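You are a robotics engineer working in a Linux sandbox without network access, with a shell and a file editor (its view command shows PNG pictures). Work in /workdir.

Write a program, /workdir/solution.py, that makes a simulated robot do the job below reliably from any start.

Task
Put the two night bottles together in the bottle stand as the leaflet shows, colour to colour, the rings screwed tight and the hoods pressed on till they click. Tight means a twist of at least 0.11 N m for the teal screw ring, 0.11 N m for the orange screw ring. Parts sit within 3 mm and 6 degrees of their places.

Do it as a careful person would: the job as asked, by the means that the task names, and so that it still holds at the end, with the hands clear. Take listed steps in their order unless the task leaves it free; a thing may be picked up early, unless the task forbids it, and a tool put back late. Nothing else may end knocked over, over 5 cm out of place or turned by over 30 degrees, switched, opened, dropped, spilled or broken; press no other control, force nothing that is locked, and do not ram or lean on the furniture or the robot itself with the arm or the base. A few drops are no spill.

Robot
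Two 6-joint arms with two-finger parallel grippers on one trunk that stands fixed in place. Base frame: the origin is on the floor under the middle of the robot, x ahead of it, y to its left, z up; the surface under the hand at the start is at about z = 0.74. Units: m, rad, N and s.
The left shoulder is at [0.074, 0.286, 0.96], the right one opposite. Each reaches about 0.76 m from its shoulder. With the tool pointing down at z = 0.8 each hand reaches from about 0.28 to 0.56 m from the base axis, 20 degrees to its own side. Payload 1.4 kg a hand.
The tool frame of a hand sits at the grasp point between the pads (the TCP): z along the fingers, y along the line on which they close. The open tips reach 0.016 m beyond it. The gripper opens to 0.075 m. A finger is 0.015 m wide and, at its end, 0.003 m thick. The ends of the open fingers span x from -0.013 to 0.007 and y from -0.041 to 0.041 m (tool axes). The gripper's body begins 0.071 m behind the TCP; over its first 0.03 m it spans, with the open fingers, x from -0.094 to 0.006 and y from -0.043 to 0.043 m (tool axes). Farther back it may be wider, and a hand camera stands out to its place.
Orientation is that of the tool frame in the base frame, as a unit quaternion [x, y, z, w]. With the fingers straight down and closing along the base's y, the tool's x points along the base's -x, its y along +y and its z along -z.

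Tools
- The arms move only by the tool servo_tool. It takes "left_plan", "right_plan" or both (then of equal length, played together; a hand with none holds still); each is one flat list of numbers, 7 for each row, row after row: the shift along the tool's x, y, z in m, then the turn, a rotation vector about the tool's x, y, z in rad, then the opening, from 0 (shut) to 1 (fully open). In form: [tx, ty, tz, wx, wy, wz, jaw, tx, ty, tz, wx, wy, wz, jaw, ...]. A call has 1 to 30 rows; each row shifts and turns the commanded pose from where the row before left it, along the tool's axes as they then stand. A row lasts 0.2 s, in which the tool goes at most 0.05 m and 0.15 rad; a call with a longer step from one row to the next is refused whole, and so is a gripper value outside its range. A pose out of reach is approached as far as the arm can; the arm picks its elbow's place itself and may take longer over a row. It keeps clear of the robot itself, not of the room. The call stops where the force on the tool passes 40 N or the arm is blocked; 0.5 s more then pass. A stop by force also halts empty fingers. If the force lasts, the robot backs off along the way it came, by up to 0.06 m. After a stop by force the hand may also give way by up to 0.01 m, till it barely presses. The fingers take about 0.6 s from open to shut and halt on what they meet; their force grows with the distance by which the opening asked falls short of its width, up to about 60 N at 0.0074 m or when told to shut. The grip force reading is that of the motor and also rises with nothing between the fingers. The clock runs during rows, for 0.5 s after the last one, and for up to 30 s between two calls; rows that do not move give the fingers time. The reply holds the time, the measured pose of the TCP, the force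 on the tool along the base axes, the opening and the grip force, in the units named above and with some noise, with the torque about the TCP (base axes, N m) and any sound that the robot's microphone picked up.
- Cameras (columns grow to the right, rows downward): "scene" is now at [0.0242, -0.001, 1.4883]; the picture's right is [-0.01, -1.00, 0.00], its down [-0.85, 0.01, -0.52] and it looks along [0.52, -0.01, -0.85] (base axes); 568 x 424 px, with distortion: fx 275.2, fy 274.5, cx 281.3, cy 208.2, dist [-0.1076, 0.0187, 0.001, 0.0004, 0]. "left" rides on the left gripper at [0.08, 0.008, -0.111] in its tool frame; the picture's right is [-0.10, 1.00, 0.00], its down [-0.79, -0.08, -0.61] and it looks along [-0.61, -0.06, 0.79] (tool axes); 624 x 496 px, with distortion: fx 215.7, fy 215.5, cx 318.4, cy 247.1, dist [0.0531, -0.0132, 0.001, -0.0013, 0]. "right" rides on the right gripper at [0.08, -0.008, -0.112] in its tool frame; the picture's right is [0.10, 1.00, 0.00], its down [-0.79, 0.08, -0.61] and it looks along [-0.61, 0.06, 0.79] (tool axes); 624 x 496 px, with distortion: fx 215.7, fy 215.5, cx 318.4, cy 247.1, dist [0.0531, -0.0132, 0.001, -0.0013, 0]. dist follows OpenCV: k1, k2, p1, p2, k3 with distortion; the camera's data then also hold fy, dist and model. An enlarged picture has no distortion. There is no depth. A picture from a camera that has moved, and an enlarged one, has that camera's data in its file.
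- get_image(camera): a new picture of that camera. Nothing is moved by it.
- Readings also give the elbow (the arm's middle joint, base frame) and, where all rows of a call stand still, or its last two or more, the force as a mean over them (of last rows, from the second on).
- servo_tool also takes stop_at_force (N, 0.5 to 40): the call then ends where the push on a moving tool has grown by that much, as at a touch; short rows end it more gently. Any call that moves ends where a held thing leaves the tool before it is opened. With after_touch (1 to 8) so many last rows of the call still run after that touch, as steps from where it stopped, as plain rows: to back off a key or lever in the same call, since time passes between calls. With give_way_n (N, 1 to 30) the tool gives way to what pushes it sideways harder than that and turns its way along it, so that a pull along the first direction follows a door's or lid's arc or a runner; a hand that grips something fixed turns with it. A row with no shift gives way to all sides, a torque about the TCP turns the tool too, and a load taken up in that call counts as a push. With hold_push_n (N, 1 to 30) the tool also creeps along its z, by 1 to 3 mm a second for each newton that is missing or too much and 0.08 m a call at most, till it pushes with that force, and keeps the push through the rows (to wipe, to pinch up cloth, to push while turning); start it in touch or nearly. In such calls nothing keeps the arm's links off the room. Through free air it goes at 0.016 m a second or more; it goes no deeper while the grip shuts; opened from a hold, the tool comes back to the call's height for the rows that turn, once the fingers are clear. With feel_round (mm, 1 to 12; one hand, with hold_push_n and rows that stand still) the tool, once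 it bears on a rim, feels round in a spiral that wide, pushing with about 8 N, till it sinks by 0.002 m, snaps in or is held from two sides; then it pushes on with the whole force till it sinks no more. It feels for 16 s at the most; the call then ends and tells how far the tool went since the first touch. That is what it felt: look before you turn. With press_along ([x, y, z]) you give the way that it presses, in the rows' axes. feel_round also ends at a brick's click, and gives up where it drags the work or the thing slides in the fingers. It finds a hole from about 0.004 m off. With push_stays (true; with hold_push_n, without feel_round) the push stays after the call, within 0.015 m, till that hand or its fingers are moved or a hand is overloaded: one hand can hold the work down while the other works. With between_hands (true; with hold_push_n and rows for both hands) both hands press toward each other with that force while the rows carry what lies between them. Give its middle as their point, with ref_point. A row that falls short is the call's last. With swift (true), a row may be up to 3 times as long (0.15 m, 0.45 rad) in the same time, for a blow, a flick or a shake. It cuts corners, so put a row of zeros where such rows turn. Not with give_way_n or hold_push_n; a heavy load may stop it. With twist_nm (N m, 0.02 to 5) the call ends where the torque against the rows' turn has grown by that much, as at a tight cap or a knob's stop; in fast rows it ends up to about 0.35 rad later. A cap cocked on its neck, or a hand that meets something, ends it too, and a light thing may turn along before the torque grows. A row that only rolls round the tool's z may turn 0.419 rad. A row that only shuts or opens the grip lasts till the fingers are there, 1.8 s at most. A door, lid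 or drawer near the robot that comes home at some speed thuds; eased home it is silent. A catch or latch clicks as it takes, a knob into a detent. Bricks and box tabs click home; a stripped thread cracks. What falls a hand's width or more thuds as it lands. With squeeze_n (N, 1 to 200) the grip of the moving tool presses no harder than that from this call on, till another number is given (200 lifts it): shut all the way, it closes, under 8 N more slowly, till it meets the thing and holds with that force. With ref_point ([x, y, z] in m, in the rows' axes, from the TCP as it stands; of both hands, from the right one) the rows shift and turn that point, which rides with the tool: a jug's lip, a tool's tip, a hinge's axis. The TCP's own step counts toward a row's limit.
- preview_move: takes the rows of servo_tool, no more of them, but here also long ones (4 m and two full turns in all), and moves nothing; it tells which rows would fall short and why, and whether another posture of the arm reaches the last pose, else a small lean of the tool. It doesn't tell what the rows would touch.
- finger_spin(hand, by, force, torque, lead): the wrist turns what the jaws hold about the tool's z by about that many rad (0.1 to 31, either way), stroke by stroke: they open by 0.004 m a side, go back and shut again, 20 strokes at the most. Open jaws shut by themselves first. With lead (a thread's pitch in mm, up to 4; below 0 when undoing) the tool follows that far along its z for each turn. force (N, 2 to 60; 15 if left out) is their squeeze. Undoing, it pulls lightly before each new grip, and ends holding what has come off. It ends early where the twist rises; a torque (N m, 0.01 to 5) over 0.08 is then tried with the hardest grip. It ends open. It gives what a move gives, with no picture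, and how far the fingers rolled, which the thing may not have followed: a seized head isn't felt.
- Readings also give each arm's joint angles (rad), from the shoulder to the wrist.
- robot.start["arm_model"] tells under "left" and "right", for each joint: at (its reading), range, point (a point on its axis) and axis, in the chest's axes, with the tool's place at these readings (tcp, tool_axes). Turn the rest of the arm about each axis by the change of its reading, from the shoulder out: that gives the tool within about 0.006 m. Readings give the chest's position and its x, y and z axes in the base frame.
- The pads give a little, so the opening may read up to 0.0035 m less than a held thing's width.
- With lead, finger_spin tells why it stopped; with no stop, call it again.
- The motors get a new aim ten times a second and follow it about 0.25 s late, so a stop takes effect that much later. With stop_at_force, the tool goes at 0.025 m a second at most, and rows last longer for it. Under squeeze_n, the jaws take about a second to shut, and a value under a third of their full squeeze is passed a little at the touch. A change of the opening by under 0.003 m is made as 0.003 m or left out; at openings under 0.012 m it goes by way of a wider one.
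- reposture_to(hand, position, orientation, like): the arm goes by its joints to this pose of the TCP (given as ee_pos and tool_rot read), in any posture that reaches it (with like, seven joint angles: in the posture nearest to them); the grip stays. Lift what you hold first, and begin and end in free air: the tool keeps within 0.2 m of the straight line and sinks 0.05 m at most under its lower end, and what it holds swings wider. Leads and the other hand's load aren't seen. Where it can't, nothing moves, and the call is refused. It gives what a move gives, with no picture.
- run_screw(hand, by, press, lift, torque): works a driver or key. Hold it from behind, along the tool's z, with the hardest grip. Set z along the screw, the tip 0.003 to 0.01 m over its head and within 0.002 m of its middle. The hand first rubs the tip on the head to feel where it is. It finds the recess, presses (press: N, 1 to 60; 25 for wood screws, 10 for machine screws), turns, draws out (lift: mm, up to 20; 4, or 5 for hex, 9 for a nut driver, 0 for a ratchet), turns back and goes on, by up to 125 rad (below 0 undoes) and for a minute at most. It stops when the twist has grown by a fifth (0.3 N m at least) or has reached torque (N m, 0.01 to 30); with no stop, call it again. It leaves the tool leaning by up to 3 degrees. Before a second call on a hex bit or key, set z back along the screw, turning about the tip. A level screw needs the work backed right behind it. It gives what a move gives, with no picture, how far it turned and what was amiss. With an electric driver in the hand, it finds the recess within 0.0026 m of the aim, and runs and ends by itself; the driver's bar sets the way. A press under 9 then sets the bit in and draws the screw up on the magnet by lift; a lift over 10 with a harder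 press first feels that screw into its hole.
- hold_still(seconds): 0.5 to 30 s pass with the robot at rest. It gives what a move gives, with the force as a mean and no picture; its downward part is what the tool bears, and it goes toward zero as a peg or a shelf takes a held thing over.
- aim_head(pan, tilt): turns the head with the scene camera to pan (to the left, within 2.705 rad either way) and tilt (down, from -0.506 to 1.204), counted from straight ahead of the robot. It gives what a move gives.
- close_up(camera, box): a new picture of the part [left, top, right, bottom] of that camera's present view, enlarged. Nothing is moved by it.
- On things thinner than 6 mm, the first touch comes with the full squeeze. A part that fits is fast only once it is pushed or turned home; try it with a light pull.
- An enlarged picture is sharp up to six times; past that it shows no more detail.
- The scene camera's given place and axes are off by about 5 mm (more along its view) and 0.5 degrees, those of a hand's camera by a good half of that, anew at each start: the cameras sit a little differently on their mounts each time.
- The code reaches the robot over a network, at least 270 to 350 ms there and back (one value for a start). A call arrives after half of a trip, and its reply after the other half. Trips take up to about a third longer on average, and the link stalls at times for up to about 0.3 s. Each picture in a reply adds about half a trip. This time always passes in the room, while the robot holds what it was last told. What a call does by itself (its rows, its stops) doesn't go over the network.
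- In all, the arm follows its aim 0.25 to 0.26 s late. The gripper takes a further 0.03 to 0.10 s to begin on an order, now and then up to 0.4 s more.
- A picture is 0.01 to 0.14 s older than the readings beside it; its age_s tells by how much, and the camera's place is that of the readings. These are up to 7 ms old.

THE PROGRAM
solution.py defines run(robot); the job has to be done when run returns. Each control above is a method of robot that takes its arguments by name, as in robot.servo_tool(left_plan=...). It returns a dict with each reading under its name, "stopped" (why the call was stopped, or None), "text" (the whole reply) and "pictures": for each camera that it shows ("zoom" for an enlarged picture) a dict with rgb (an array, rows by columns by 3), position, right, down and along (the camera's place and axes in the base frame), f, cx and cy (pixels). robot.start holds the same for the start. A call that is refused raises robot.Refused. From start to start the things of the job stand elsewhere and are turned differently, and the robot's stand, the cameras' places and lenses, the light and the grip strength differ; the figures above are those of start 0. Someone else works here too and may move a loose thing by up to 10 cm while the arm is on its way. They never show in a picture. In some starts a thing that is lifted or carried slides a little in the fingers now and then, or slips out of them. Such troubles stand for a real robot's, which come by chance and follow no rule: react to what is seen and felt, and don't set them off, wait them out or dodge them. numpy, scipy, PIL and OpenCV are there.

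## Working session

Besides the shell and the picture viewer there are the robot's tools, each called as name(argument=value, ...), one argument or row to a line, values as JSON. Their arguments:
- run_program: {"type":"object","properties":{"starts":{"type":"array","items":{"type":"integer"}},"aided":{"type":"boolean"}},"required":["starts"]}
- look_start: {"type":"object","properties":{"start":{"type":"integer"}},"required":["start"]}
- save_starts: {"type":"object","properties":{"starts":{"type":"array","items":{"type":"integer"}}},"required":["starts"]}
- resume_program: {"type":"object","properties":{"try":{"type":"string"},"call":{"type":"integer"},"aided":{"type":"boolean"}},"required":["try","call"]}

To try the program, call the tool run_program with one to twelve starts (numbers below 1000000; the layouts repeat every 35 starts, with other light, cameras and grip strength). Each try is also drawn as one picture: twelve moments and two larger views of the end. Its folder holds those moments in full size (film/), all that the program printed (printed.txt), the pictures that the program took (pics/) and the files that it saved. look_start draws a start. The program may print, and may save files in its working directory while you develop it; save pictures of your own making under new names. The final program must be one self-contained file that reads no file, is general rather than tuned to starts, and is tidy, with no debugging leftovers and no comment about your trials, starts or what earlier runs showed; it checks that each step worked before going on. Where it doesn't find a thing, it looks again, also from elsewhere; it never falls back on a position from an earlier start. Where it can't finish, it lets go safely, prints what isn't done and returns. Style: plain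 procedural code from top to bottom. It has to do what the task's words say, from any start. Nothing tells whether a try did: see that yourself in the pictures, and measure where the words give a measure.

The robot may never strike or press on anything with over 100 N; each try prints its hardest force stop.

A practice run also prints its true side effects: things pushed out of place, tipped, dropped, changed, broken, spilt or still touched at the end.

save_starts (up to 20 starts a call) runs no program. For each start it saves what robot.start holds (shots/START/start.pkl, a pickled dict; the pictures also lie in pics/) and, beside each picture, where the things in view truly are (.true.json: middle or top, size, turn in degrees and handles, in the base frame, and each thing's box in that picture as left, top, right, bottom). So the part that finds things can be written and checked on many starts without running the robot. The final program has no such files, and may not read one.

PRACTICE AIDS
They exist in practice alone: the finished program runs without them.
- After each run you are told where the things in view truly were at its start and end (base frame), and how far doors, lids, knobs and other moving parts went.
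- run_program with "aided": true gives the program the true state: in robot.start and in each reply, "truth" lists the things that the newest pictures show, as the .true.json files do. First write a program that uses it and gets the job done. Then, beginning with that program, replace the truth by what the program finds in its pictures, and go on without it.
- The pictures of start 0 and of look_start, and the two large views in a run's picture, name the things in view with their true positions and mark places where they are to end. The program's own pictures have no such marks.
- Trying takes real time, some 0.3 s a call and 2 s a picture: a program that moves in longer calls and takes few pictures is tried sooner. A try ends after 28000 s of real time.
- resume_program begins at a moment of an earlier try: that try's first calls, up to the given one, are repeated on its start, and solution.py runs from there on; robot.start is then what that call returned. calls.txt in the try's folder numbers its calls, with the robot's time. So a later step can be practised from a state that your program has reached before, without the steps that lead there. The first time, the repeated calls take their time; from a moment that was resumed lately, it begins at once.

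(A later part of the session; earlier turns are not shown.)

```bash
cd /workdir && cp dev/solution_v7.py solution.py && cat > dev/lg.sh <<'E'
#!/bin/bash
# lg.sh run from to
awk -v a=$2 -v b=$3 '{n=substr($1,2)+0; if(n>=a && n<=b) print}' /workdir/runs/$1/log.txt | grep -v "appr\| rise\|travel\|unload\|bear" | cut -c1-${4:-210}
E
chmod +x dev/lg.sh; echo == 140; dev/lg.sh 050_start140 865 985; echo == 143; dev/lg.sh 050_start143 260 375; echo == 145; dev/lg.sh 050_start145 345 428
```

```text
== 140
#867   jaws 0 F [-2.2, 0.2, 2.1] T [-0.02, 0.03, -0.06] o 0.052/13.2
#868 seat orange hood cost 0.4
#869 DROP orange hood [558.1, -257.1, 919.1]
#870   TEXT heard: thud
#871   jaws 0 F [4.6, 1.4, 0.3] T [0.04, -0.06, 0.02] o 0.0/14.3
#871 PRINT practice drop of the orange hood
#874   jaws 14.0 F [1.5, 0.5, -0.8] T [0.02, -0.01, 0.02] o 0.014/0.0
#875 CHECKPOINT next teal hood t 2030.4 cpu 209
#880  check scene orin:0.61/0 trin:0.63/0 obot:0.94/0 tbot:0.85/1 osoc:0.57/1 tsoc:0.66/1 thoo:0.68/0 osle:0.80/1 otea:0.63/0 ttea:0.67/0 missing ['orange hood']
#880  check scene orin:0.62/0 trin:0.63/0 obot:0.82/1 tbot:0.83/0 osoc:0.63/2 tsoc:0.67/1 thoo:0.68/0 osle:0.85/1 tsle:0.78/2 otea:0.64/0 ttea:0.67/0 missing ['orange hood']
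#880  check scene orin:0.61/0 obot:0.80/0 osoc:0.61/2 osle:0.87/1 tsle:0.86/3 otea:0.66/0 missing ['orange hood']
#880   found orange hood [462.1, -264.6, 767.0] tilt 0 true [455, -266, 767] t180 est-true [7.1, 1.4, -0.0]
#880  search scene missing []
#880 pick teal hood left hood lean 20 az 330 cost 0.8 open 75.0
#882  check left trin:0.81/1 tbot:0.87/0 tsoc:0.80/0 thoo:0.54/0 osle:0.63/0 ohoo:0.35/6 missing []
#888  look 0.625 teal hood thoo:0.62/0 x  [-0.1, -0.3] true [530, 108, 767] t0 est-true [-6.3, 6.2, -0.1]
#892  look 0.6423357664233577 teal hood thoo:0.64/0 x  [-0.2, -0.3] true [530, 108, 767] t0 est-true [-6.3, 5.9, -0.2]
#897  look 0.6086956521739131 teal hood thoo:0.61/0 x  [-0.2, -0.3] true [530, 108, 767] t0 est-true [-6.2, 5.9, -0.2]
#900   jaws 0 F [-4.5, 2.0, 1.3] T [-0.03, 0.01, 0.02] o 0.0517/12.5
#901 seat teal hood cost 0.4
#903  check left trin:0.53/0 tbot:0.64/0 orin:0.56/1 tsoc:0.68/2 obot:0.90/0 osoc:0.66/2 ohoo:0.44/6 otea:0.76/0 missing []
#905  check right tsle:0.57/0 orin:0.36/1! obot:0.75/0 osoc:0.75/1 osle:0.62/0 trin:0.51/0 tbot:0.79/0 tsoc:0.88/0 otea:0.78/0 ttea:0.74/0 missing []
#905  watch True
#907  look 0.7317073170731707 teal hood tsoc:0.73/1 tbot:0.79/2 ttea:0.58/1 trin:0.65/0 thoo:0.73/2 | trin:0.55/2 thoo:0.57/1 x [11.7, -0.0, 28.4] [-0.1, -1.1] true [386, 85, 932] t2 est-true [-2.7, 3.4, -0.9]
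#916  look 0.7272727272727273 teal hood tsoc:0.78/1 tbot:0.74/2 trin:0.68/0 thoo:0.73/4 | trin:0.82/1 thoo:0.54/0 x [12.2, -0.0, 28.1] [-0.1, -0.4] true [392, 80, 902] t1 est-true [-4.1, 4.7, -0.7]
#932  look 0.7083333333333334 teal hood tsoc:0.82/1 tbot:0.71/3 trin:0.86/0 thoo:0.71/1 | tbot:0.64/0 trin:0.92/1 thoo:0.58/1 x [12.6, -0.0, 27.8] [-0.0, 1.2] true [393, 79, 876] t1 est-true [-4.4, 4.9, -0.8]
#933   jaws 0 F [2.1, -0.9, 5.2] T [0.1, 0.04, -0.05] o 0.0555/45.7
#938   TEXT heard: snap
#938   pressed [387.2, 84.7, 873.8] F [-0.2, -0.4, 20.5] T [0.03, -0.04, -0.04] o 0.0555/45.8 1
#941   jaws 69.0 F [0.6, -0.4, 0.6] T [0.03, 0.03, 0.02] o 0.0685/0.0
#942 CHECKPOINT next teal hood t 2170.7 cpu 221
#942 pick orange hood right hood lean 10 az 10 cost 0.5 open 75.0
#946  check right ohoo:0.39/2 osoc:0.75/5 missing []
#952  look 0.0 orange hood ohoo:0.23/3! x  [-0.0, 0.0] true [455, -266, 767] t180 est-true [4.4, 7.5, 0.2]
#952 PRINT the orange hood is not where it should be
#954 CHECKPOINT next teal hood t 2203.5 cpu 223
#959  check scene thoo:0.79/3 orin:0.61/0 trin:0.74/0 obot:0.98/0 tbot:0.89/1 osoc:0.58/1 tsoc:0.65/0 osle:0.77/1 otea:0.60/0 missing ['orange hood']
#959  check scene thoo:0.76/1 orin:0.60/0 trin:0.78/0 obot:0.82/0 tbot:0.87/1 osoc:0.58/2 tsoc:0.71/0 osle:0.80/2 tsle:0.75/2 otea:0.66/0 missing ['orange hood']
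#959  check scene orin:0.62/0 obot:0.79/0 osoc:0.59/1 osle:0.86/1 tsle:0.87/3 otea:0.69/0 missing ['orange hood']
#959   found orange hood [462.3, -264.6, 767.0] tilt 0 true [455, -266, 767] t180 est-true [7.3, 1.4, -0.0]
#959  search scene missing []
#959 pick orange hood right hood lean 10 az 10 cost 0.5 open 75.0
#961  check right ohoo:0.41/3 osoc:0.75/3 missing []
#967  look 0.0 orange hood ohoo:0.26/4! x  [0.0, -0.0] true [455, -266, 767] t180 est-true [4.7, 6.8, 0.0]
#967 PRINT the orange hood is not where it should be
#969 CHECKPOINT next teal hood t 2233.9 cpu 226
#974  check scene thoo:0.82/1 orin:0.60/0 trin:0.91/0 obot:0.98/0 tbot:0.90/1 osoc:0.63/1 tsoc:0.67/0 osle:0.79/1 otea:0.61/0 missing ['orange hood']
#974  check scene thoo:0.76/1 orin:0.59/0 trin:0.88/0 obot:0.82/0 tbot:0.88/1 osoc:0.62/2 tsoc:0.70/0 osle:0.80/2 tsle:0.74/2 otea:0.64/0 missing ['orange hood']
#974  check scene orin:0.61/0 obot:0.80/0 osoc:0.62/1 osle:0.83/1 tsle:0.85/3 otea:0.66/0 missing ['orange hood']
#974   found orange hood [462.5, -264.6, 767.0] tilt 0 true [455, -266, 767] t180 est-true [7.5, 1.4, -0.0]
#974  search scene missing []
#974 pick orange hood right hood lean 10 az 10 cost 0.5 open 75.0
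#976  check right ohoo:0.42/3 osoc:0.75/3 missing []
#982  look 0.0 orange hood ohoo:0.25/4! x  [0.0, -0.0] true [455, -266, 767] t180 est-true [4.8, 7.2, 0.0]
#982 PRINT the orange hood is not where it should be
#984 CHECKPOINT next teal hood t 2264.5 cpu 229
== 143
#260 seat orange teat cost 0.7
#261 DROP orange teat [470.3, -17.5, 916.9]
#262   TEXT heard: thud
#263   jaws 0 F [-0.7, 0.8, -0.2] T [-0.04, 0.04, -0.07] o 0.0006/0.0
#263 PRINT practice drop of the orange teat
#265   jaws 14.6 F [1.4, -1.3, 1.0] T [0.03, 0.06, -0.06] o 0.0146/0.0
#267 CHECKPOINT next teal teat t 572.9 cpu 48
#272  check scene otea:0.54/1 obot:0.92/1 trin:0.81/0 osoc:0.68/0 osle:0.82/1 thoo:0.63/0 otub:1.00/0 missing []
#272  check scene otea:0.64/1 tbot:0.93/0 tsoc:0.73/0 obot:0.95/1 trin:0.82/0 ttea:0.89/0 osoc:0.71/0 orin:0.78/0 ohoo:0.78/3 osle:0.86/1 tsle:0.80/1 thoo:0.66/0 ttub:0.78/0 otub:1.00/0 missing []
#272  check scene otea:0.62/0 tbot:0.90/1 tsoc:0.72/0 obot:0.93/1 ttea:0.90/0 osoc:0.66/0 orin:0.77/0 ohoo:0.81/2 osle:0.80/0 tsle:0.86/0 ttub:0.80/0 otub:1.00/0 missing []
#272  search scene missing []
#274  check right osoc:0.69/0 trin:0.72/1 ohoo:0.63/2 tsle:0.68/1 osle:0.66/1 thoo:0.59/4 otub:0.88/0 otea:0.51/0 obot:0.79/2 missing []
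#276  check left trin:0.77/1 otea:0.41/2 obot:0.95/4 tbot:0.92/0 osoc:0.84/0 tsoc:0.76/0 osle:0.79/0 orin:0.87/0 ohoo:0.66/2 missing []
#276  watch True
#278  look 0.41931885256138196 orange teat osoc:0.92/11 obot:0.67/6 otea:0.31/0 | osoc:0.94/5 obot:0.62/4 otea:0.42/2 x [-0.6, 0.2, 99.4] [-0.2, -0.1] true [599, 42, 753] t116 est-true [-167.7, -74.4, 117.7]
#278 PRINT the orange teat is not on its tube
#280 CHECKPOINT next teal teat t 615.9 cpu 68
#286  check scene obot:0.92/0 trin:0.80/0 osoc:0.67/0 osle:0.80/1 thoo:0.62/0 otub:0.80/0 missing ['orange teat']
#286  check scene tbot:0.90/0 tsoc:0.73/0 obot:0.95/1 trin:0.81/0 ttea:0.87/0 osoc:0.73/0 orin:0.80/0 ohoo:0.83/2 osle:0.88/1 tsle:0.82/0 thoo:0.64/0 ttub:0.82/0 otub:0.75/0 missing ['orange teat']
#286  check scene tbot:0.92/1 tsoc:0.74/0 obot:0.94/1 ttea:0.90/0 osoc:0.69/0 orin:0.77/0 ohoo:0.80/1 osle:0.77/0 tsle:0.86/1 ttub:0.76/0 otub:0.74/0 missing ['orange teat']
#286   found orange teat [595.5, 52.2, 759.0] tilt 0 true [599, 42, 753] t116 est-true [-3.5, 10.2, 6.0]
#286  search scene missing []
#286 pick teal teat right teat lean 0 az 10 cost 0.3 open 56.0
#288  check right ttea:0.80/0 tbot:0.65/1 orin:0.73/0 tsoc:0.76/1 obot:0.76/0 osoc:0.73/0 ohoo:0.58/2 trin:0.64/1 thoo:0.64/7 ttub:0.72/3 otub:0.83/1 missing []
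#294  look 0.6866836459569218 teal teat ttea:0.69/0 x  [-0.0, 0.5] true [340, -235, 759] t0 est-true [4.4, 8.6, -0.1]
#297  look 0.6552636208789941 teal teat ttea:0.66/0 x  [0.0, 0.6] true [340, -235, 759] t0 est-true [4.4, 8.6, -0.1]
#301  look 0.6457670339998307 teal teat ttea:0.65/0 x  [0.1, 0.6] true [340, -235, 759] t0 est-true [4.4, 8.6, -0.1]
#310   jaws 0 F [-0.4, -0.0, 1.0] T [-0.01, -0.01, -0.01] o 0.0258/6.9
#311 seat teal teat cost 0.2
#313  check right tbot:0.73/0 tsoc:0.67/4 obot:0.80/0 orin:0.78/0 osoc:0.66/0 trin:0.70/0 ohoo:0.70/4 tsle:0.65/0 ttub:0.87/0 missing []
#315  check left trin:0.78/2 obot:0.87/0 tbot:0.92/0 osoc:0.84/0 tsoc:0.73/0 otea:0.38/0 osle:0.60/1 tsle:0.80/0 orin:0.75/0 ohoo:0.61/2 otub:0.85/0 ttub:0.61/0 missing []
#315  watch True
#317  look 0.7892092874351503 teal teat tsoc:0.96/4 tbot:0.63/4 ttub:0.81/5 ttea:0.79/0 | tsoc:0.89/3 tbot:0.73/6 ttub:0.65/1 ttea:0.69/1 x [2.0, -0.0, 19.6] [-0.2, -0.9] true [326, -84, 898] t1 est-true [2.9, 
#319  look 0.7922182300868379 teal teat tsoc:0.94/3 tbot:0.63/3 ttub:0.83/2 ttea:0.79/0 | tsoc:0.89/3 tbot:0.74/3 ttub:0.63/1 ttea:0.71/1 x [2.1, -0.1, 19.4] [-0.3, -1.0] true [326, -84, 898] t1 est-true [3.0, 
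#328  look 0.9086359109835562 teal teat tsoc:0.96/4 tbot:0.61/1 ttea:0.91/0 | tsoc:0.90/1 tbot:0.75/4 ttub:0.63/3 ttea:0.59/0 x [2.2, -0.1, 19.2] [-0.2, -1.5] true [325, -84, 875] t0 est-true [3.6, 7.3, -1.1]
#329   jaws 44.6 F [-1.8, -1.1, 1.2] T [-0.01, 0.04, -0.02] o 0.045/0.0
#332  look 0.8123109271819121 teal teat tsoc:0.96/2 tbot:0.58/3 ttub:0.98/0 ttea:0.81/0 | tsoc:0.89/3 tbot:0.76/2 ttub:0.68/4 ttea:0.61/0 x [0.4, -0.7, 100.9] [-0.1, 0.4] true [325, -84, 873] t0 est-true [3.7, 
#332 CHECKPOINT next orange teat t 718.1 cpu 76
#332 pick orange teat left teat lean 36 az 320 cost 1.9 open 56.0
#336  check left otea:0.38/1 osle:0.61/3 tsle:0.67/0 ohoo:0.74/1 orin:0.52/0 missing []
#343  look 0.0 orange teat otea:0.18/2! x  [-0.0, -0.0] true [599, 42, 753] t116 est-true [-4.7, 5.7, 6.1]
#343 PRINT the orange teat is not where it should be
#345 CHECKPOINT next orange teat t 756.4 cpu 78
#350  check scene obot:0.92/0 trin:0.81/0 osoc:0.69/0 osle:0.79/1 thoo:0.64/0 otub:0.76/0 missing ['orange teat']
#350  check scene tbot:0.94/0 tsoc:0.74/2 obot:0.93/1 trin:0.81/0 osoc:0.72/0 orin:0.80/0 ohoo:0.81/1 osle:0.85/1 tsle:0.78/0 thoo:0.63/0 ttea:0.76/0 ttub:1.00/0 otub:0.78/0 missing ['orange teat']
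#350  check scene tbot:0.92/0 tsoc:0.73/1 obot:0.92/1 osoc:0.68/0 orin:0.77/0 ohoo:0.82/1 osle:0.82/1 tsle:0.83/1 ttea:0.79/0 otub:0.72/0 missing ['orange teat']
#350   found orange teat [595.6, 52.1, 759.0] tilt 0 true [599, 42, 753] t116 est-true [-3.4, 10.1, 6.0]
#350  search scene missing []
#350 pick orange teat left teat lean 36 az 320 cost 1.9 open 56.0
#352  check left otea:0.42/1 osle:0.65/2 tsle:0.74/0 ohoo:0.72/1 orin:0.80/3 missing []
#359  look 0.0 orange teat otea:0.22/2! x  [-0.0, 0.0] true [599, 42, 753] t116 est-true [-4.5, 5.5, 6.1]
#359 PRINT the orange teat is not where it should be
#361 CHECKPOINT next orange teat t 792.3 cpu 81
#366  check scene obot:0.92/0 trin:0.81/0 osoc:0.66/0 osle:0.81/1 thoo:0.63/0 otub:0.76/0 missing ['orange teat']
#366  check scene tbot:0.94/0 tsoc:0.74/1 obot:0.96/1 trin:0.82/0 osoc:0.72/0 orin:0.81/0 ohoo:0.81/1 osle:0.86/1 tsle:0.82/1 thoo:0.62/0 ttea:0.80/0 ttub:0.94/0 otub:0.72/0 missing ['orange teat']
#366  check scene tbot:0.92/0 tsoc:0.73/1 obot:0.92/1 osoc:0.68/0 orin:0.75/0 ohoo:0.82/1 osle:0.82/1 tsle:0.85/1 ttea:0.80/0 ttub:0.94/0 otub:0.72/0 missing ['orange teat']
#366   found orange teat [595.5, 52.1, 759.0] tilt 0 true [599, 42, 753] t116 est-true [-3.5, 10.1, 6.0]
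#366  search scene missing []
#366 pick orange teat left teat lean 36 az 320 cost 1.9 open 56.0
#368  check left otea:0.41/1 osle:0.69/2 tsle:0.64/0 ohoo:0.68/1 orin:0.72/2 missing []
#374  look 0.0 orange teat otea:0.24/2! x  [0.0, -0.0] true [599, 42, 753] t116 est-true [-4.7, 5.5, 6.1]
#374 PRINT the orange teat is not where it should be
== 145
#346   jaws 0 F [-1.6, -0.8, 1.9] T [0.03, -0.05, -0.02] o 0.0251/5.9
#347 seat orange teat cost 3.3
#348 DROP orange teat [288.1, -216.5, 901.0]
#349   TEXT heard: thud
#350   jaws 0 F [-0.4, -0.0, -0.2] T [-0.05, 0.01, 0.03] o 0.0/32.3
#350 PRINT practice drop of the orange teat
#353   jaws 14.0 F [-0.9, -0.2, -1.0] T [-0.04, -0.02, 0.02] o 0.0139/0.0
#354 CHECKPOINT next teal teat t 769.2 cpu 87
#359  check scene tbot:0.76/0 tsoc:0.75/0 obot:0.96/0 osoc:0.77/0 trin:0.71/0 tsle:0.82/1 osle:0.88/1 thoo:0.81/1 ttub:0.89/0 otub:0.74/0 missing ['orange teat']
#359  check scene tbot:0.86/1 tsoc:0.72/1 obot:0.90/0 osoc:0.76/0 trin:0.69/0 tsle:0.79/1 osle:0.91/2 ttea:0.89/0 ohoo:0.74/1 thoo:0.54/6 orin:0.76/0 ttub:0.89/0 otub:0.64/0 missing ['orange teat']
#359  check scene tbot:0.89/1 tsoc:0.67/0 obot:0.92/0 osoc:0.78/0 tsle:0.91/2 ttea:0.87/0 ohoo:0.75/1 orin:0.77/0 ttub:0.77/0 otub:0.65/0 missing ['orange teat']
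#359   found orange teat [289.8, -65.7, 752.2] tilt 116 true [282, -73, 753] t116 est-true [7.8, 7.3, -0.8]
#359  search scene missing []
#360  check scene tbot:0.86/1 otea:0.84/0 tsoc:0.91/6 ttub:0.53/0 missing []
#360 pick teal teat right teat lean 20 az 0 cost 0.8 open 56.0
#362  check right obot:0.70/0 ttea:0.79/0 ohoo:0.65/1 osoc:0.84/1 tsle:0.53/0 orin:0.72/3 osle:0.43/0! thoo:0.69/0 otub:0.57/3 missing []
#368  look 0.6564031195199368 teal teat ttea:0.66/0 x  [0.0, 0.2] true [535, -157, 759] t0 est-true [5.8, 9.2, 0.1]
#372  look 0.645572337777395 teal teat ttea:0.65/0 x  [-0.0, 0.2] true [535, -157, 759] t0 est-true [5.8, 9.1, 0.1]
#376  look 0.5924927011001245 teal teat ttea:0.59/0 x  [-0.0, 0.2] true [535, -157, 759] t0 est-true [5.8, 9.2, 0.0]
#380   jaws 0 F [0.1, -0.2, 1.8] T [-0.04, 0.08, -0.01] o 0.0261/5.4
#381 seat teal teat cost 0.3
#383  check right tbot:0.83/0 otea:0.89/0 tsoc:0.65/2 obot:0.88/0 osoc:0.65/0 ohoo:0.59/2 orin:0.68/0 thoo:0.72/1 trin:0.70/2 ttub:0.58/1 otub:0.72/1 missing []
#385  check left thoo:0.65/2 osle:0.56/2 tbot:0.68/2 tsoc:0.78/0 obot:0.87/2 osoc:0.79/0 otea:0.78/1 tsle:0.60/1 ohoo:0.74/0 orin:0.62/1 ttub:0.53/0 otub:0.69/0 missing []
#385  watch True
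#387  look 0.7695027230384355 teal teat tsoc:0.95/4 tbot:0.46/2 ttub:0.77/3 ttea:0.77/0 | tbot:0.73/4 ttub:0.55/2 ttea:0.56/1 x [5.3, 0.0, 22.3] [-0.1, -0.3] true [351, -47, 900] t0 est-true [7.6, 8.0, -0.4]
#390  look 0.7989505635463768 teal teat tsoc:0.94/1 tbot:0.50/2 ttub:0.79/1 ttea:0.80/0 | tbot:0.78/2 ttub:0.53/5 ttea:0.53/0 x [5.1, 0.0, 22.6] [-0.1, -0.6] true [352, -46, 898] t0 est-true [7.1, 8.1, -1.2]
#408  look 0.7156349634597284 teal teat tsoc:0.92/7 tbot:0.50/4 ttub:0.92/0 ttea:0.72/0 | tbot:0.69/0 ttub:0.71/1 ttea:0.56/1 x [5.6, -0.0, 21.1] [-0.3, -0.3] true [352, -45, 875] t1 est-true [7.3, 8.2, -0.8]
#409   jaws 44.6 F [-1.2, -1.0, 1.2] T [-0.06, 0.02, -0.06] o 0.0446/0.0
#412  look 0.7353012065806691 teal teat tsoc:0.92/2 tbot:0.50/1 ttub:0.94/1 ttea:0.74/0 | tbot:0.77/2 ttub:0.66/1 ttea:0.55/0 x [-0.7, -0.5, 101.3] [0.1, -0.1] true [351, -45, 873] t0 est-true [8.5, 8.4, -0.2]
#412 CHECKPOINT next orange teat t 885.8 cpu 104
#412 PRINT the orange teat can't be reached
#414 CHECKPOINT next orange teat t 892.0 cpu 104
#420  check scene tbot:0.80/0 tsoc:0.75/0 obot:0.98/0 osoc:0.77/0 trin:0.72/0 tsle:0.86/1 osle:0.85/1 thoo:0.78/1 ttea:0.80/0 otub:0.70/0 missing []
#420  check scene tbot:0.85/0 otea:0.90/0 tsoc:0.70/2 obot:0.89/0 osoc:0.76/0 trin:0.70/0 tsle:0.74/1 osle:0.91/2 ohoo:0.75/1 thoo:0.79/2 orin:0.76/0 ttea:0.85/0 ttub:0.90/0 otub:0.65/0 missing []
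#420  check scene tbot:0.88/0 otea:0.89/0 tsoc:0.66/1 obot:0.93/0 osoc:0.77/0 tsle:0.90/2 ohoo:0.75/0 orin:0.78/0 ttea:0.85/0 ttub:0.98/0 otub:0.65/0 missing []
#420  search scene missing []
#421  check scene tbot:0.84/1 otea:0.83/0 tsoc:0.91/10 ttub:0.57/0 missing []
#421 PRINT the orange teat can't be reached
#423 CHECKPOINT next orange teat t 913.3 cpu 108
#427  check scene tbot:0.80/0 tsoc:0.75/0 obot:0.98/0 osoc:0.77/0 trin:0.74/0 tsle:0.88/1 osle:0.86/1 thoo:0.78/1 ttea:0.80/0 otub:0.70/0 missing []
#427  check scene tbot:0.86/1 otea:0.91/0 tsoc:0.71/1 obot:0.91/0 osoc:0.74/0 trin:0.68/0 tsle:0.77/1 osle:0.89/2 ohoo:0.76/1 thoo:0.52/6 orin:0.76/0 ttea:0.78/0 ttub:0.91/0 otub:0.61/0 missing []
#427  check scene tbot:0.85/0 otea:0.89/0 tsoc:0.66/0 obot:0.92/0 osoc:0.77/0 tsle:0.90/2 ohoo:0.77/0 orin:0.80/0 ttea:0.84/0 ttub:0.97/0 otub:0.65/0 missing []
#427  search scene missing []
#428  check scene tbot:0.82/0 otea:0.84/0 tsoc:0.90/6 ttub:0.59/0 missing []
#428 PRINT the orange teat can't be reached
```

```bash
cd /workdir && echo == 146; dev/lg.sh 050_start146 295 500 170 | grep -v "check "; dev/lg.sh 050_start146 775 935 170 | grep -v "check "; echo == 148;  dev/lg.sh 050_start148 570 600 170 | grep -v "check ";  dev/lg.sh 050_start148 715 960 170 | grep -v "check \|jaws\|watch"
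```

```text
== 146
#295 DROP orange teat [398.7, 104.3, 912.3]
#296   TEXT heard: thud
#297   jaws 0 F [-0.6, 0.3, -0.2] T [0.01, -0.02, 0.03] o 0.0/14.3
#297 PRINT practice drop of the orange teat
#299   jaws 14.0 F [-1.4, 1.2, -1.2] T [0.01, -0.03, 0.05] o 0.014/0.0
#301 CHECKPOINT next teal teat t 648.0 cpu 52
#306   found orange teat [450.3, 83.4, 759.0] tilt 0 true [445, 75, 752] t115 est-true [5.3, 8.4, 7.0]
#306  search scene missing []
#306 pick teal teat right teat lean 0 az 20 cost 0.4 open 56.0
#315  look 0.6414970795958452 teal teat ttea:0.64/0 x  [-0.0, 0.0] true [456, -159, 759] t0 est-true [4.7, 0.6, 0.0]
#318  look 0.6298283199651429 teal teat ttea:0.63/0 x  [-0.1, 0.1] true [456, -159, 759] t0 est-true [4.7, 0.7, -0.0]
#322  look 0.6332701940372805 teal teat ttea:0.63/0 x  [-0.2, 0.1] true [456, -159, 759] t0 est-true [4.7, 0.7, -0.0]
#326   jaws 0 F [1.9, 1.0, 1.7] T [-0.06, 0.01, 0.0] o 0.0245/8.6
#327 seat teal teat cost 0.2
#331  watch True
#333  look 0.9211798463863177 teal teat tsoc:0.90/4 tbot:0.73/2 ttub:0.84/7 ttea:0.92/0 | tsoc:0.92/4 tbot:0.72/2 ttub:0.55/0 ttea:0.63/0 x [2.7, 0.1, 18.5] [-0.2, -0.9] 
#336  look 0.8176557315786341 teal teat tsoc:0.94/1 tbot:0.77/3 ttub:0.84/3 ttea:0.82/0 | tsoc:0.87/3 tbot:0.61/3 ttea:0.66/0 x [2.9, 0.0, 18.3] [-0.2, -1.0] true [333, -
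#346  look 0.8292227966593883 teal teat tsoc:0.94/1 tbot:0.72/3 ttub:0.92/1 ttea:0.83/0 | tsoc:0.88/1 tbot:0.63/3 ttub:0.71/1 ttea:0.62/1 x [2.9, 0.0, 18.5] [-0.3, -0.8] 
#347   jaws 44.6 F [1.3, 0.9, 0.7] T [-0.07, 0.02, -0.01] o 0.0442/0.0
#350  look 0.7147754640062756 teal teat tsoc:0.95/0 tbot:0.72/2 ttub:0.93/1 ttea:0.71/0 | tsoc:0.89/1 tbot:0.68/3 ttea:0.62/0 x [-0.1, -0.2, 101.1] [-0.3, 0.1] true [334,
#350 CHECKPOINT next orange teat t 745.6 cpu 64
#350 pick orange teat left teat lean 10 az 330 cost 0.5 open 56.0
#360  look 0.0 orange teat otea:0.23/0! x  [0.0, -0.0] true [445, 75, 752] t115 est-true [1.3, 2.8, 7.0]
#360 PRINT the orange teat is not where it should be
#362 CHECKPOINT next orange teat t 784.3 cpu 66
#367   found orange teat [450.0, 83.6, 759.0] tilt 0 true [445, 75, 752] t115 est-true [5.0, 8.6, 7.0]
#367  search scene missing []
#367 pick orange teat left teat lean 10 az 330 cost 0.5 open 56.0
#375  look 0.0 orange teat otea:0.24/0! x  [-0.0, 0.0] true [445, 75, 752] t115 est-true [1.1, 3.2, 7.0]
#375 PRINT the orange teat is not where it should be
#377 CHECKPOINT next orange teat t 817.5 cpu 70
#382   found orange teat [450.0, 83.5, 759.0] tilt 0 true [445, 75, 752] t115 est-true [5.0, 8.5, 7.0]
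#382  search scene missing []
#382 pick orange teat left teat lean 10 az 330 cost 0.5 open 56.0
#390  look 0.0 orange teat otea:0.25/2! x  [0.0, 0.0] true [445, 75, 752] t115 est-true [1.2, 3.0, 7.0]
#390 PRINT the orange teat is not where it should be
#392 CHECKPOINT next orange teat t 850.8 cpu 73
#397   found orange teat [450.2, 83.4, 759.0] tilt 0 true [445, 75, 752] t115 est-true [5.2, 8.4, 7.0]
#397  search scene missing []
#397 pick orange teat left teat lean 10 az 330 cost 0.5 open 56.0
#405  look 0.0 orange teat otea:0.24/0! x  [0.0, 0.0] true [445, 75, 752] t115 est-true [1.2, 3.0, 7.0]
#405 PRINT the orange teat is not where it should be
#407 CHECKPOINT next orange teat t 884.4 cpu 77
#412   found orange teat [449.8, 83.4, 759.0] tilt 0 true [445, 75, 752] t115 est-true [4.8, 8.4, 7.0]
#412  search scene missing []
#412 pick orange teat left teat lean 10 az 330 cost 0.5 open 56.0
#420  look 0.0 orange teat otea:0.22/1! x  [0.0, 0.0] true [445, 75, 752] t115 est-true [1.2, 3.3, 7.0]
#420 PRINT the orange teat is not where it should be
#422 CHECKPOINT next orange teat t 917.7 cpu 80
#427   found orange teat [449.8, 83.4, 759.0] tilt 0 true [445, 75, 752] t115 est-true [4.8, 8.4, 7.0]
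#427  search scene missing []
#427 pick orange teat left teat lean 10 az 330 cost 0.5 open 56.0
#435  look 0.0 orange teat otea:0.23/0! x  [0.0, -0.0] true [445, 75, 752] t115 est-true [1.0, 2.5, 7.0]
#435 PRINT the orange teat is not where it should be
#437 CHECKPOINT next orange teat t 951.0 cpu 83
#442   found orange teat [450.9, 74.1, 752.0] tilt 116 true [445, 75, 752] t115 est-true [5.9, -0.9, 0.0]
#442  search scene missing []
#443 pick orange teat left teat's rim lean 115 az 330 cost 11.7 open 64.0
#451  look 0.6432305587368046 orange teat otea:0.64/0 x  [2.1, -0.2] true [445, 75, 752] t115 est-true [5.6, -1.4, -0.1]
#454  look 0.7219574351993755 orange teat otea:0.72/0 x  [2.2, -0.2] true [445, 75, 752] t115 est-true [5.5, -1.5, -0.2]
#459  look 0.7809095397878514 orange teat otea:0.78/0 x  [2.2, -0.2] true [445, 75, 752] t115 est-true [5.5, -1.6, -0.2]
#462   jaws 0 F [0.2, -0.1, 1.8] T [-0.01, -0.05, 0.01] o 0.034/5.3
#463 put_down orange teat
#466  look 0.4010240840308139 orange teat otea:0.40/0 x [-1.2, -0.2, 15.4] [0.1, 1.2] true [392, 377, 872] t112 est-true [6.1, -6.5, -3.8]
#479   jaws 55.0 F [-1.2, 0.1, 1.7] T [0.02, 0.02, -0.07] o 0.0548/0.0
#480 CHECKPOINT next orange teat t 1056.4 cpu 101
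#485   found orange teat [407.4, 381.9, 753.7] tilt 109 true [402, 386, 752] t116 est-true [5.4, -4.1, 1.7]
#485  search scene missing []
#486 pick orange teat left teat lean 78 az 280 cost 3.6 open 56.0
#494  look 0.6765134613459132 orange teat otea:0.68/0 x  [1.6, 5.4] true [402, 386, 752] t116 est-true [5.5, -3.0, 0.1]
#497  look 0.6994933219439086 orange teat otea:0.70/0 x  [1.7, 5.4] true [402, 386, 752] t116 est-true [5.4, -3.2, -0.0]
#777   jaws 0 F [-0.3, 0.4, 1.1] T [0.0, -0.03, 0.03] o 0.0508/14.5
#778   TEXT stopped in row 10 (left hand): the held thing left the tool; the commanded pose is now the measured one
#778 PRINT the teal hood slipped out of the left hand
#780   jaws 14.0 F [0.3, -0.2, -0.2] T [0.02, 0.0, 0.01] o 0.014/0.0
#782 CHECKPOINT next teal hood t 1742.7 cpu 140
#788   found teal hood [190.0, 213.2, 767.0] tilt 0 true [180, 207, 771] t146 est-true [10.0, 6.2, -4.0]
#788  search scene missing []
#788 pick orange hood right hood lean 28 az 10 cost 1.2 open 75.0
#797  look 0.6464446820378205 orange hood ohoo:0.65/1 x  [0.3, -1.2] true [619, -248, 767] t0 est-true [1.1, 2.5, -1.5]
#801  look 0.5505041742770261 orange hood ohoo:0.55/0 x  [0.2, -1.0] true [619, -248, 767] t0 est-true [1.4, 2.4, -1.4]
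#805  look 0.6056940796308226 orange hood ohoo:0.61/0 x  [0.4, 1.7] true [619, -248, 767] t0 est-true [2.7, 2.2, -1.8]
#819   jaws 0 F [-3.4, -0.3, 0.9] T [0.0, -0.04, 0.07] o 0.051/15.2
#820 seat orange hood cost 0.5
#821 DROP orange hood [537.3, -131.4, 938.2]
#822   TEXT heard: thud
#823   jaws 0 F [0.7, 0.4, -0.8] T [0.05, -0.01, 0.05] o 0.0/9.0
#823 PRINT practice drop of the orange hood
#826   jaws 14.0 F [-2.3, -1.2, -1.2] T [0.0, 0.0, 0.05] o 0.014/0.0
#827 CHECKPOINT next teal hood t 1840.0 cpu 146
#832   found orange hood [534.1, -129.4, 767.0] tilt 0 true [535, -130, 767] t0 est-true [-0.9, 0.6, 0.0]
#832  search scene missing []
#832 pick teal hood left hood lean -30 az 0 cost 17.0 open 75.0
#840  look 0.0 teal hood thoo:0.28/0! x  [0.0, 0.0] true [178, 207, 772] t142 est-true [8.6, 3.2, -5.0]
#840 PRINT the teal hood is not where it should be
#842 CHECKPOINT next teal hood t 1890.4 cpu 168
#847   found teal hood [186.4, 211.3, 767.0] tilt 0 true [178, 207, 772] t142 est-true [8.4, 4.3, -5.0]
#847  search scene missing []
#847 pick orange hood right hood lean 20 az 20 cost 0.8 open 75.0
#856  look 0.6876830151580703 orange hood ohoo:0.69/1 x  [0.3, -1.1] true [535, -130, 767] t0 est-true [0.3, -0.3, -0.0]
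#859  look 0.6314591975178275 orange hood ohoo:0.63/0 x  [0.4, -1.4] true [535, -130, 767] t0 est-true [0.3, -0.3, -0.0]
#863  look 0.5657141957933904 orange hood ohoo:0.57/0 x  [0.6, -1.3] true [535, -130, 767] t0 est-true [0.5, -0.2, -0.1]
#873   jaws 0 F [-1.1, -0.3, 2.7] T [0.01, -0.04, 0.0] o 0.0512/14.2
#874 seat orange hood cost 0.4
#876 PRINT no longer in the same place: teal hood
#879 CHECKPOINT next teal hood t 1968.4 cpu 175
#884   found teal hood [212.0, 210.6, 767.0] tilt 0 true [198, 200, 768] t176 est-true [14.0, 10.6, -1.0]
#884  search scene missing []
#884 put_down orange hood
#887  look 0.6126482213438735 orange hood ohoo:0.61/1 x [10.8, 0.1, 31.3] [-0.2, 0.1] true [535, -130, 767] t0 est-true [-121.5, -170.9, 119.7]
#901   jaws 69.0 F [-0.2, 0.1, 1.3] T [0.01, 0.06, -0.03] o 0.0695/0.1
#902 CHECKPOINT next teal hood t 2040.6 cpu 200
#907   found orange hood [415.3, -300.2, 767.0] tilt 0 true [535, -130, 767] t0 est-true [-119.7, -170.2, 0.0]
#907  search scene missing []
#907 pick teal hood left hood lean -30 az 0 cost 12.1 open 75.0
#915  look 0.9574468085106383 teal hood thoo:0.96/0 x  [1.4, 0.1] true [198, 200, 768] t176 est-true [9.1, 5.3, -7.7]
#920  look 0.9912280701754386 teal hood thoo:0.99/0 x  [1.4, 0.2] true [198, 200, 768] t176 est-true [8.8, 5.1, -7.7]
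#923  look 0.9736842105263158 teal hood thoo:0.97/0 x  [1.4, 0.2] true [198, 200, 768] t176 est-true [8.7, 4.9, -7.6]
#926   jaws 0 F [-1.0, 0.5, 2.0] T [0.02, -0.01, 0.0] o 0.051/14.9
#927 seat teal hood cost 2.4
#928 DROP teal hood [274.9, 95.6, 910.1]
#929   TEXT heard: thud
#930   jaws 0 F [-0.0, 0.3, 0.4] T [0.01, -0.02, -0.01] o 0.0/6.0
#930 PRINT practice drop of the teal hood
#932   jaws 14.0 F [-3.1, 2.2, -0.6] T [0.0, -0.05, 0.01] o 0.014/0.2
#934 CHECKPOINT next teal hood t 2127.4 cpu 222
== 148
#572   jaws 0 F [-1.2, 0.1, 2.4] T [0.02, -0.04, 0.06] o 0.049/14.9
#573 seat orange ring cost 0.5
#574   TEXT heard: thud stopped in row 10 (right hand): the held thing left the tool; the commanded pose is now the measured one
#574 PRINT the orange ring slipped out of the right hand
#577   jaws 14.0 F [0.0, 0.2, -0.1] T [0.0, 0.0, 0.01] o 0.014/0.1
#578 CHECKPOINT next orange ring t 1250.2 cpu 104
#584   found orange ring [466.5, -129.0, 748.5] tilt 0 true [469, -131, 748] t0 est-true [-2.5, 2.0, 0.5]
#584  search scene missing []
#584 pick orange ring right ring lean 10 az 30 cost 0.8 open 72.3
#592  look 0.7533963402583084 orange ring orin:0.75/0 x  [0.2, -0.2] true [469, -131, 748] t0 est-true [-2.3, 2.6, 0.5]
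#595  look 0.7373088572115065 orange ring orin:0.74/0 x  [0.2, -0.3] true [469, -131, 748] t0 est-true [-2.3, 2.6, 0.5]
#598  look 0.7469152952954344 orange ring orin:0.75/0 x  [0.0, -0.3] true [469, -131, 748] t0 est-true [-2.3, 2.5, 0.5]
#715 DROP teal hood [459.5, -2.5, 946.0]
#716   TEXT heard: thud
#717 PRINT practice drop of the teal hood
#721 CHECKPOINT next teal hood t 1570.0 cpu 119
#726   found teal hood [612.0, -111.8, 765.4] tilt 111 true [612, -111, 768] t109 est-true [-0.0, -0.8, -2.6]
#726  search scene missing []
#727 pick orange hood right hood lean 20 az 10 cost 0.7 open 75.0
#735  look 0.7340425531914894 orange hood ohoo:0.73/0 x  [0.7, -3.4] true [475, -233, 767] t0 est-true [-4.8, 2.0, -0.5]
#739  look 0.6120603205264803 orange hood ohoo:0.61/0 x  [0.7, -3.3] true [475, -233, 767] t0 est-true [-4.7, 2.2, -0.5]
#743  look 0.5834334581174834 orange hood ohoo:0.58/0 x  [0.7, -3.2] true [475, -233, 767] t0 est-true [-4.5, 2.2, -0.6]
#748 seat orange hood cost 0.4
#749 DROP orange hood [449.4, -91.3, 944.4]
#750   TEXT heard: thud
#751 PRINT practice drop of the orange hood
#755 CHECKPOINT next teal hood t 1646.7 cpu 128
#760  search scene missing []
#767  look 0.0 orange hood osoc:0.88/0 obot:0.53/6 orin:0.81/2 ohoo:0.17/0! | osoc:0.93/4 obot:0.77/3 ohoo:0.16/2! x [-0.4, 0.0, 94.8] [-0.0, -0.0] true [612, -111, 768] 
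#767 PRINT the orange hood is not where it should be
#769 CHECKPOINT next teal hood t 1700.5 cpu 157
#775   found orange hood [558.8, -416.9, 767.3] tilt 109 true [562, -420, 768] t109 est-true [-3.2, 3.1, -0.7]
#775  search scene missing []
#777 pick teal hood right hood lean -60 az 300 cost 5.1 open 75.0
#785  look 0.8333333333333334 teal hood thoo:0.83/0 x  [-0.8, -0.7] true [612, -111, 768] t109 est-true [-1.6, 2.5, -1.1]
#788  look 0.0 teal hood  x  [-0.8, -0.7] true [612, -111, 768] t109 est-true [-1.6, 2.5, -1.1]
#788 PRINT the teal hood is not where it should be
#790 CHECKPOINT next teal hood t 1776.2 cpu 190
#795   found teal hood [611.4, -111.4, 765.6] tilt 110 true [612, -111, 768] t109 est-true [-0.6, -0.4, -2.4]
#795  search scene missing []
#797 pick teal hood right hood lean -60 az 300 cost 5.3 open 75.0
#805  look 0.9111111111111111 teal hood thoo:0.91/0 x  [-1.8, -1.7] true [612, -111, 768] t109 est-true [-0.5, 1.3, -2.7]
#808  look 0.0 teal hood  x  [-1.8, -1.7] true [612, -111, 768] t109 est-true [-0.5, 1.3, -2.7]
#808 PRINT the teal hood is not where it should be
#810 CHECKPOINT next teal hood t 1845.3 cpu 224
#815   found teal hood [611.5, -111.5, 765.6] tilt 110 true [612, -111, 768] t109 est-true [-0.5, -0.5, -2.4]
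#815  search scene missing []
#817 pick orange hood right hood lean 78 az 90 cost 4.0 open 75.0
#825  look 0.736515024240001 orange hood ohoo:0.74/0 x  [-0.5, 1.2] true [562, -420, 768] t109 est-true [-5.2, 1.7, -3.7]
#829  look 0.7213167161296463 orange hood ohoo:0.72/0 x  [-0.5, 1.2] true [562, -420, 768] t109 est-true [-5.2, 1.9, -3.5]
#832  look 0.7166367239749327 orange hood ohoo:0.72/0 x  [-0.5, 1.2] true [562, -420, 768] t109 est-true [-5.1, 1.9, -3.5]
#836 seat orange hood cost 2.5
#843  look 0.7620769517575715 orange hood osoc:0.79/2 obot:0.62/0 otea:0.57/0 orin:0.78/5 ohoo:0.64/1 | ohoo:0.76/0 x [22.1, 0.0, 10.9] [-0.0, 0.1] true [399, -5, 943] t1
#852  look 0.7779576954323957 orange hood osoc:0.84/3 obot:0.61/1 orin:0.88/7 ohoo:0.63/0 | otea:0.24/2! orin:0.63/1 ohoo:0.78/0 x [22.1, 0.1, 11.1] [0.0, -0.1] true [400
#862  look 0.7821395239264864 orange hood osoc:0.85/3 obot:0.64/2 orin:0.98/2 ohoo:0.71/1 | obot:0.80/1 orin:0.67/3 ohoo:0.78/0 x [22.1, 0.1, 10.9] [0.1, 0.2] true [401, 
#867   TEXT heard: snap
#867   pressed [395.0, -0.9, 865.5] F [-3.2, -1.8, 16.3] T [0.14, 0.06, 0.03] o 0.0548/40.0 1
#870 CHECKPOINT next teal hood t 1976.5 cpu 238
#870 pick teal hood right hood lean -60 az 300 cost 5.0 open 75.0
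#880  look 0.7297297297297297 teal hood thoo:0.73/0 x  [-0.3, 1.6] true [612, -111, 768] t109 est-true [-0.2, 0.4, -1.6]
#883  look 0.0 teal hood  x  [-0.3, 1.6] true [612, -111, 768] t109 est-true [-0.2, 0.4, -1.6]
#883 PRINT the teal hood is not where it should be
#885 CHECKPOINT next teal hood t 2035.0 cpu 263
#890   found teal hood [611.5, -111.6, 765.4] tilt 110 true [612, -111, 768] t109 est-true [-0.5, -0.6, -2.6]
#890  search scene missing []
#891 pick teal hood right hood lean -60 az 300 cost 5.3 open 75.0
#900  look 0.7205882352941176 teal hood thoo:0.72/1 x  [-0.9, 1.0] true [612, -111, 768] t109 est-true [1.7, 0.1, -5.6]
#903  look 0.0 teal hood  x  [-0.9, 1.0] true [612, -111, 768] t109 est-true [1.7, 0.1, -5.6]
#903 PRINT the teal hood is not where it should be
#905 CHECKPOINT next teal hood t 2100.1 cpu 291
#910   found teal hood [611.3, -111.6, 765.5] tilt 110 true [612, -111, 768] t109 est-true [-0.7, -0.6, -2.5]
#910  search scene missing []
#911 pick teal hood right hood lean -60 az 300 cost 5.3 open 75.0
#920  look 0.0 teal hood  x  [-0.1, -0.1] true [612, -111, 768] t109 est-true [1.0, -0.4, -5.8]
#920 PRINT the teal hood is not where it should be
#922 CHECKPOINT next teal hood t 2163.5 cpu 322
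#927   found teal hood [611.7, -111.9, 765.3] tilt 110 true [612, -111, 768] t109 est-true [-0.3, -0.9, -2.7]
#927  search scene missing []
#928 pick teal hood right hood lean -60 az 300 cost 5.2 open 75.0
#937  look 0.7547169811320755 teal hood thoo:0.75/0 x  [-3.4, 1.1] true [612, -111, 768] t109 est-true [1.8, 3.8, -5.0]
#940  look 0.7333333333333333 teal hood thoo:0.73/0 x  [-2.5, 2.3] true [612, -111, 768] t109 est-true [1.8, 3.2, -3.2]
#944  look 0.7307692307692307 teal hood thoo:0.73/0 x  [-2.2, 2.4] true [612, -111, 768] t109 est-true [1.4, 2.9, -3.2]
#954 seat teal hood cost 2.7
#960  look 0.7913043478260869 teal hood tsoc:0.85/5 tbot:0.81/2 ttea:0.56/0 trin:0.77/3 thoo:0.79/2 | tsoc:0.29/0! tbot:0.54/4 trin:0.40/3! thoo:0.74/0 x [-16.8, -0.1, 14
```

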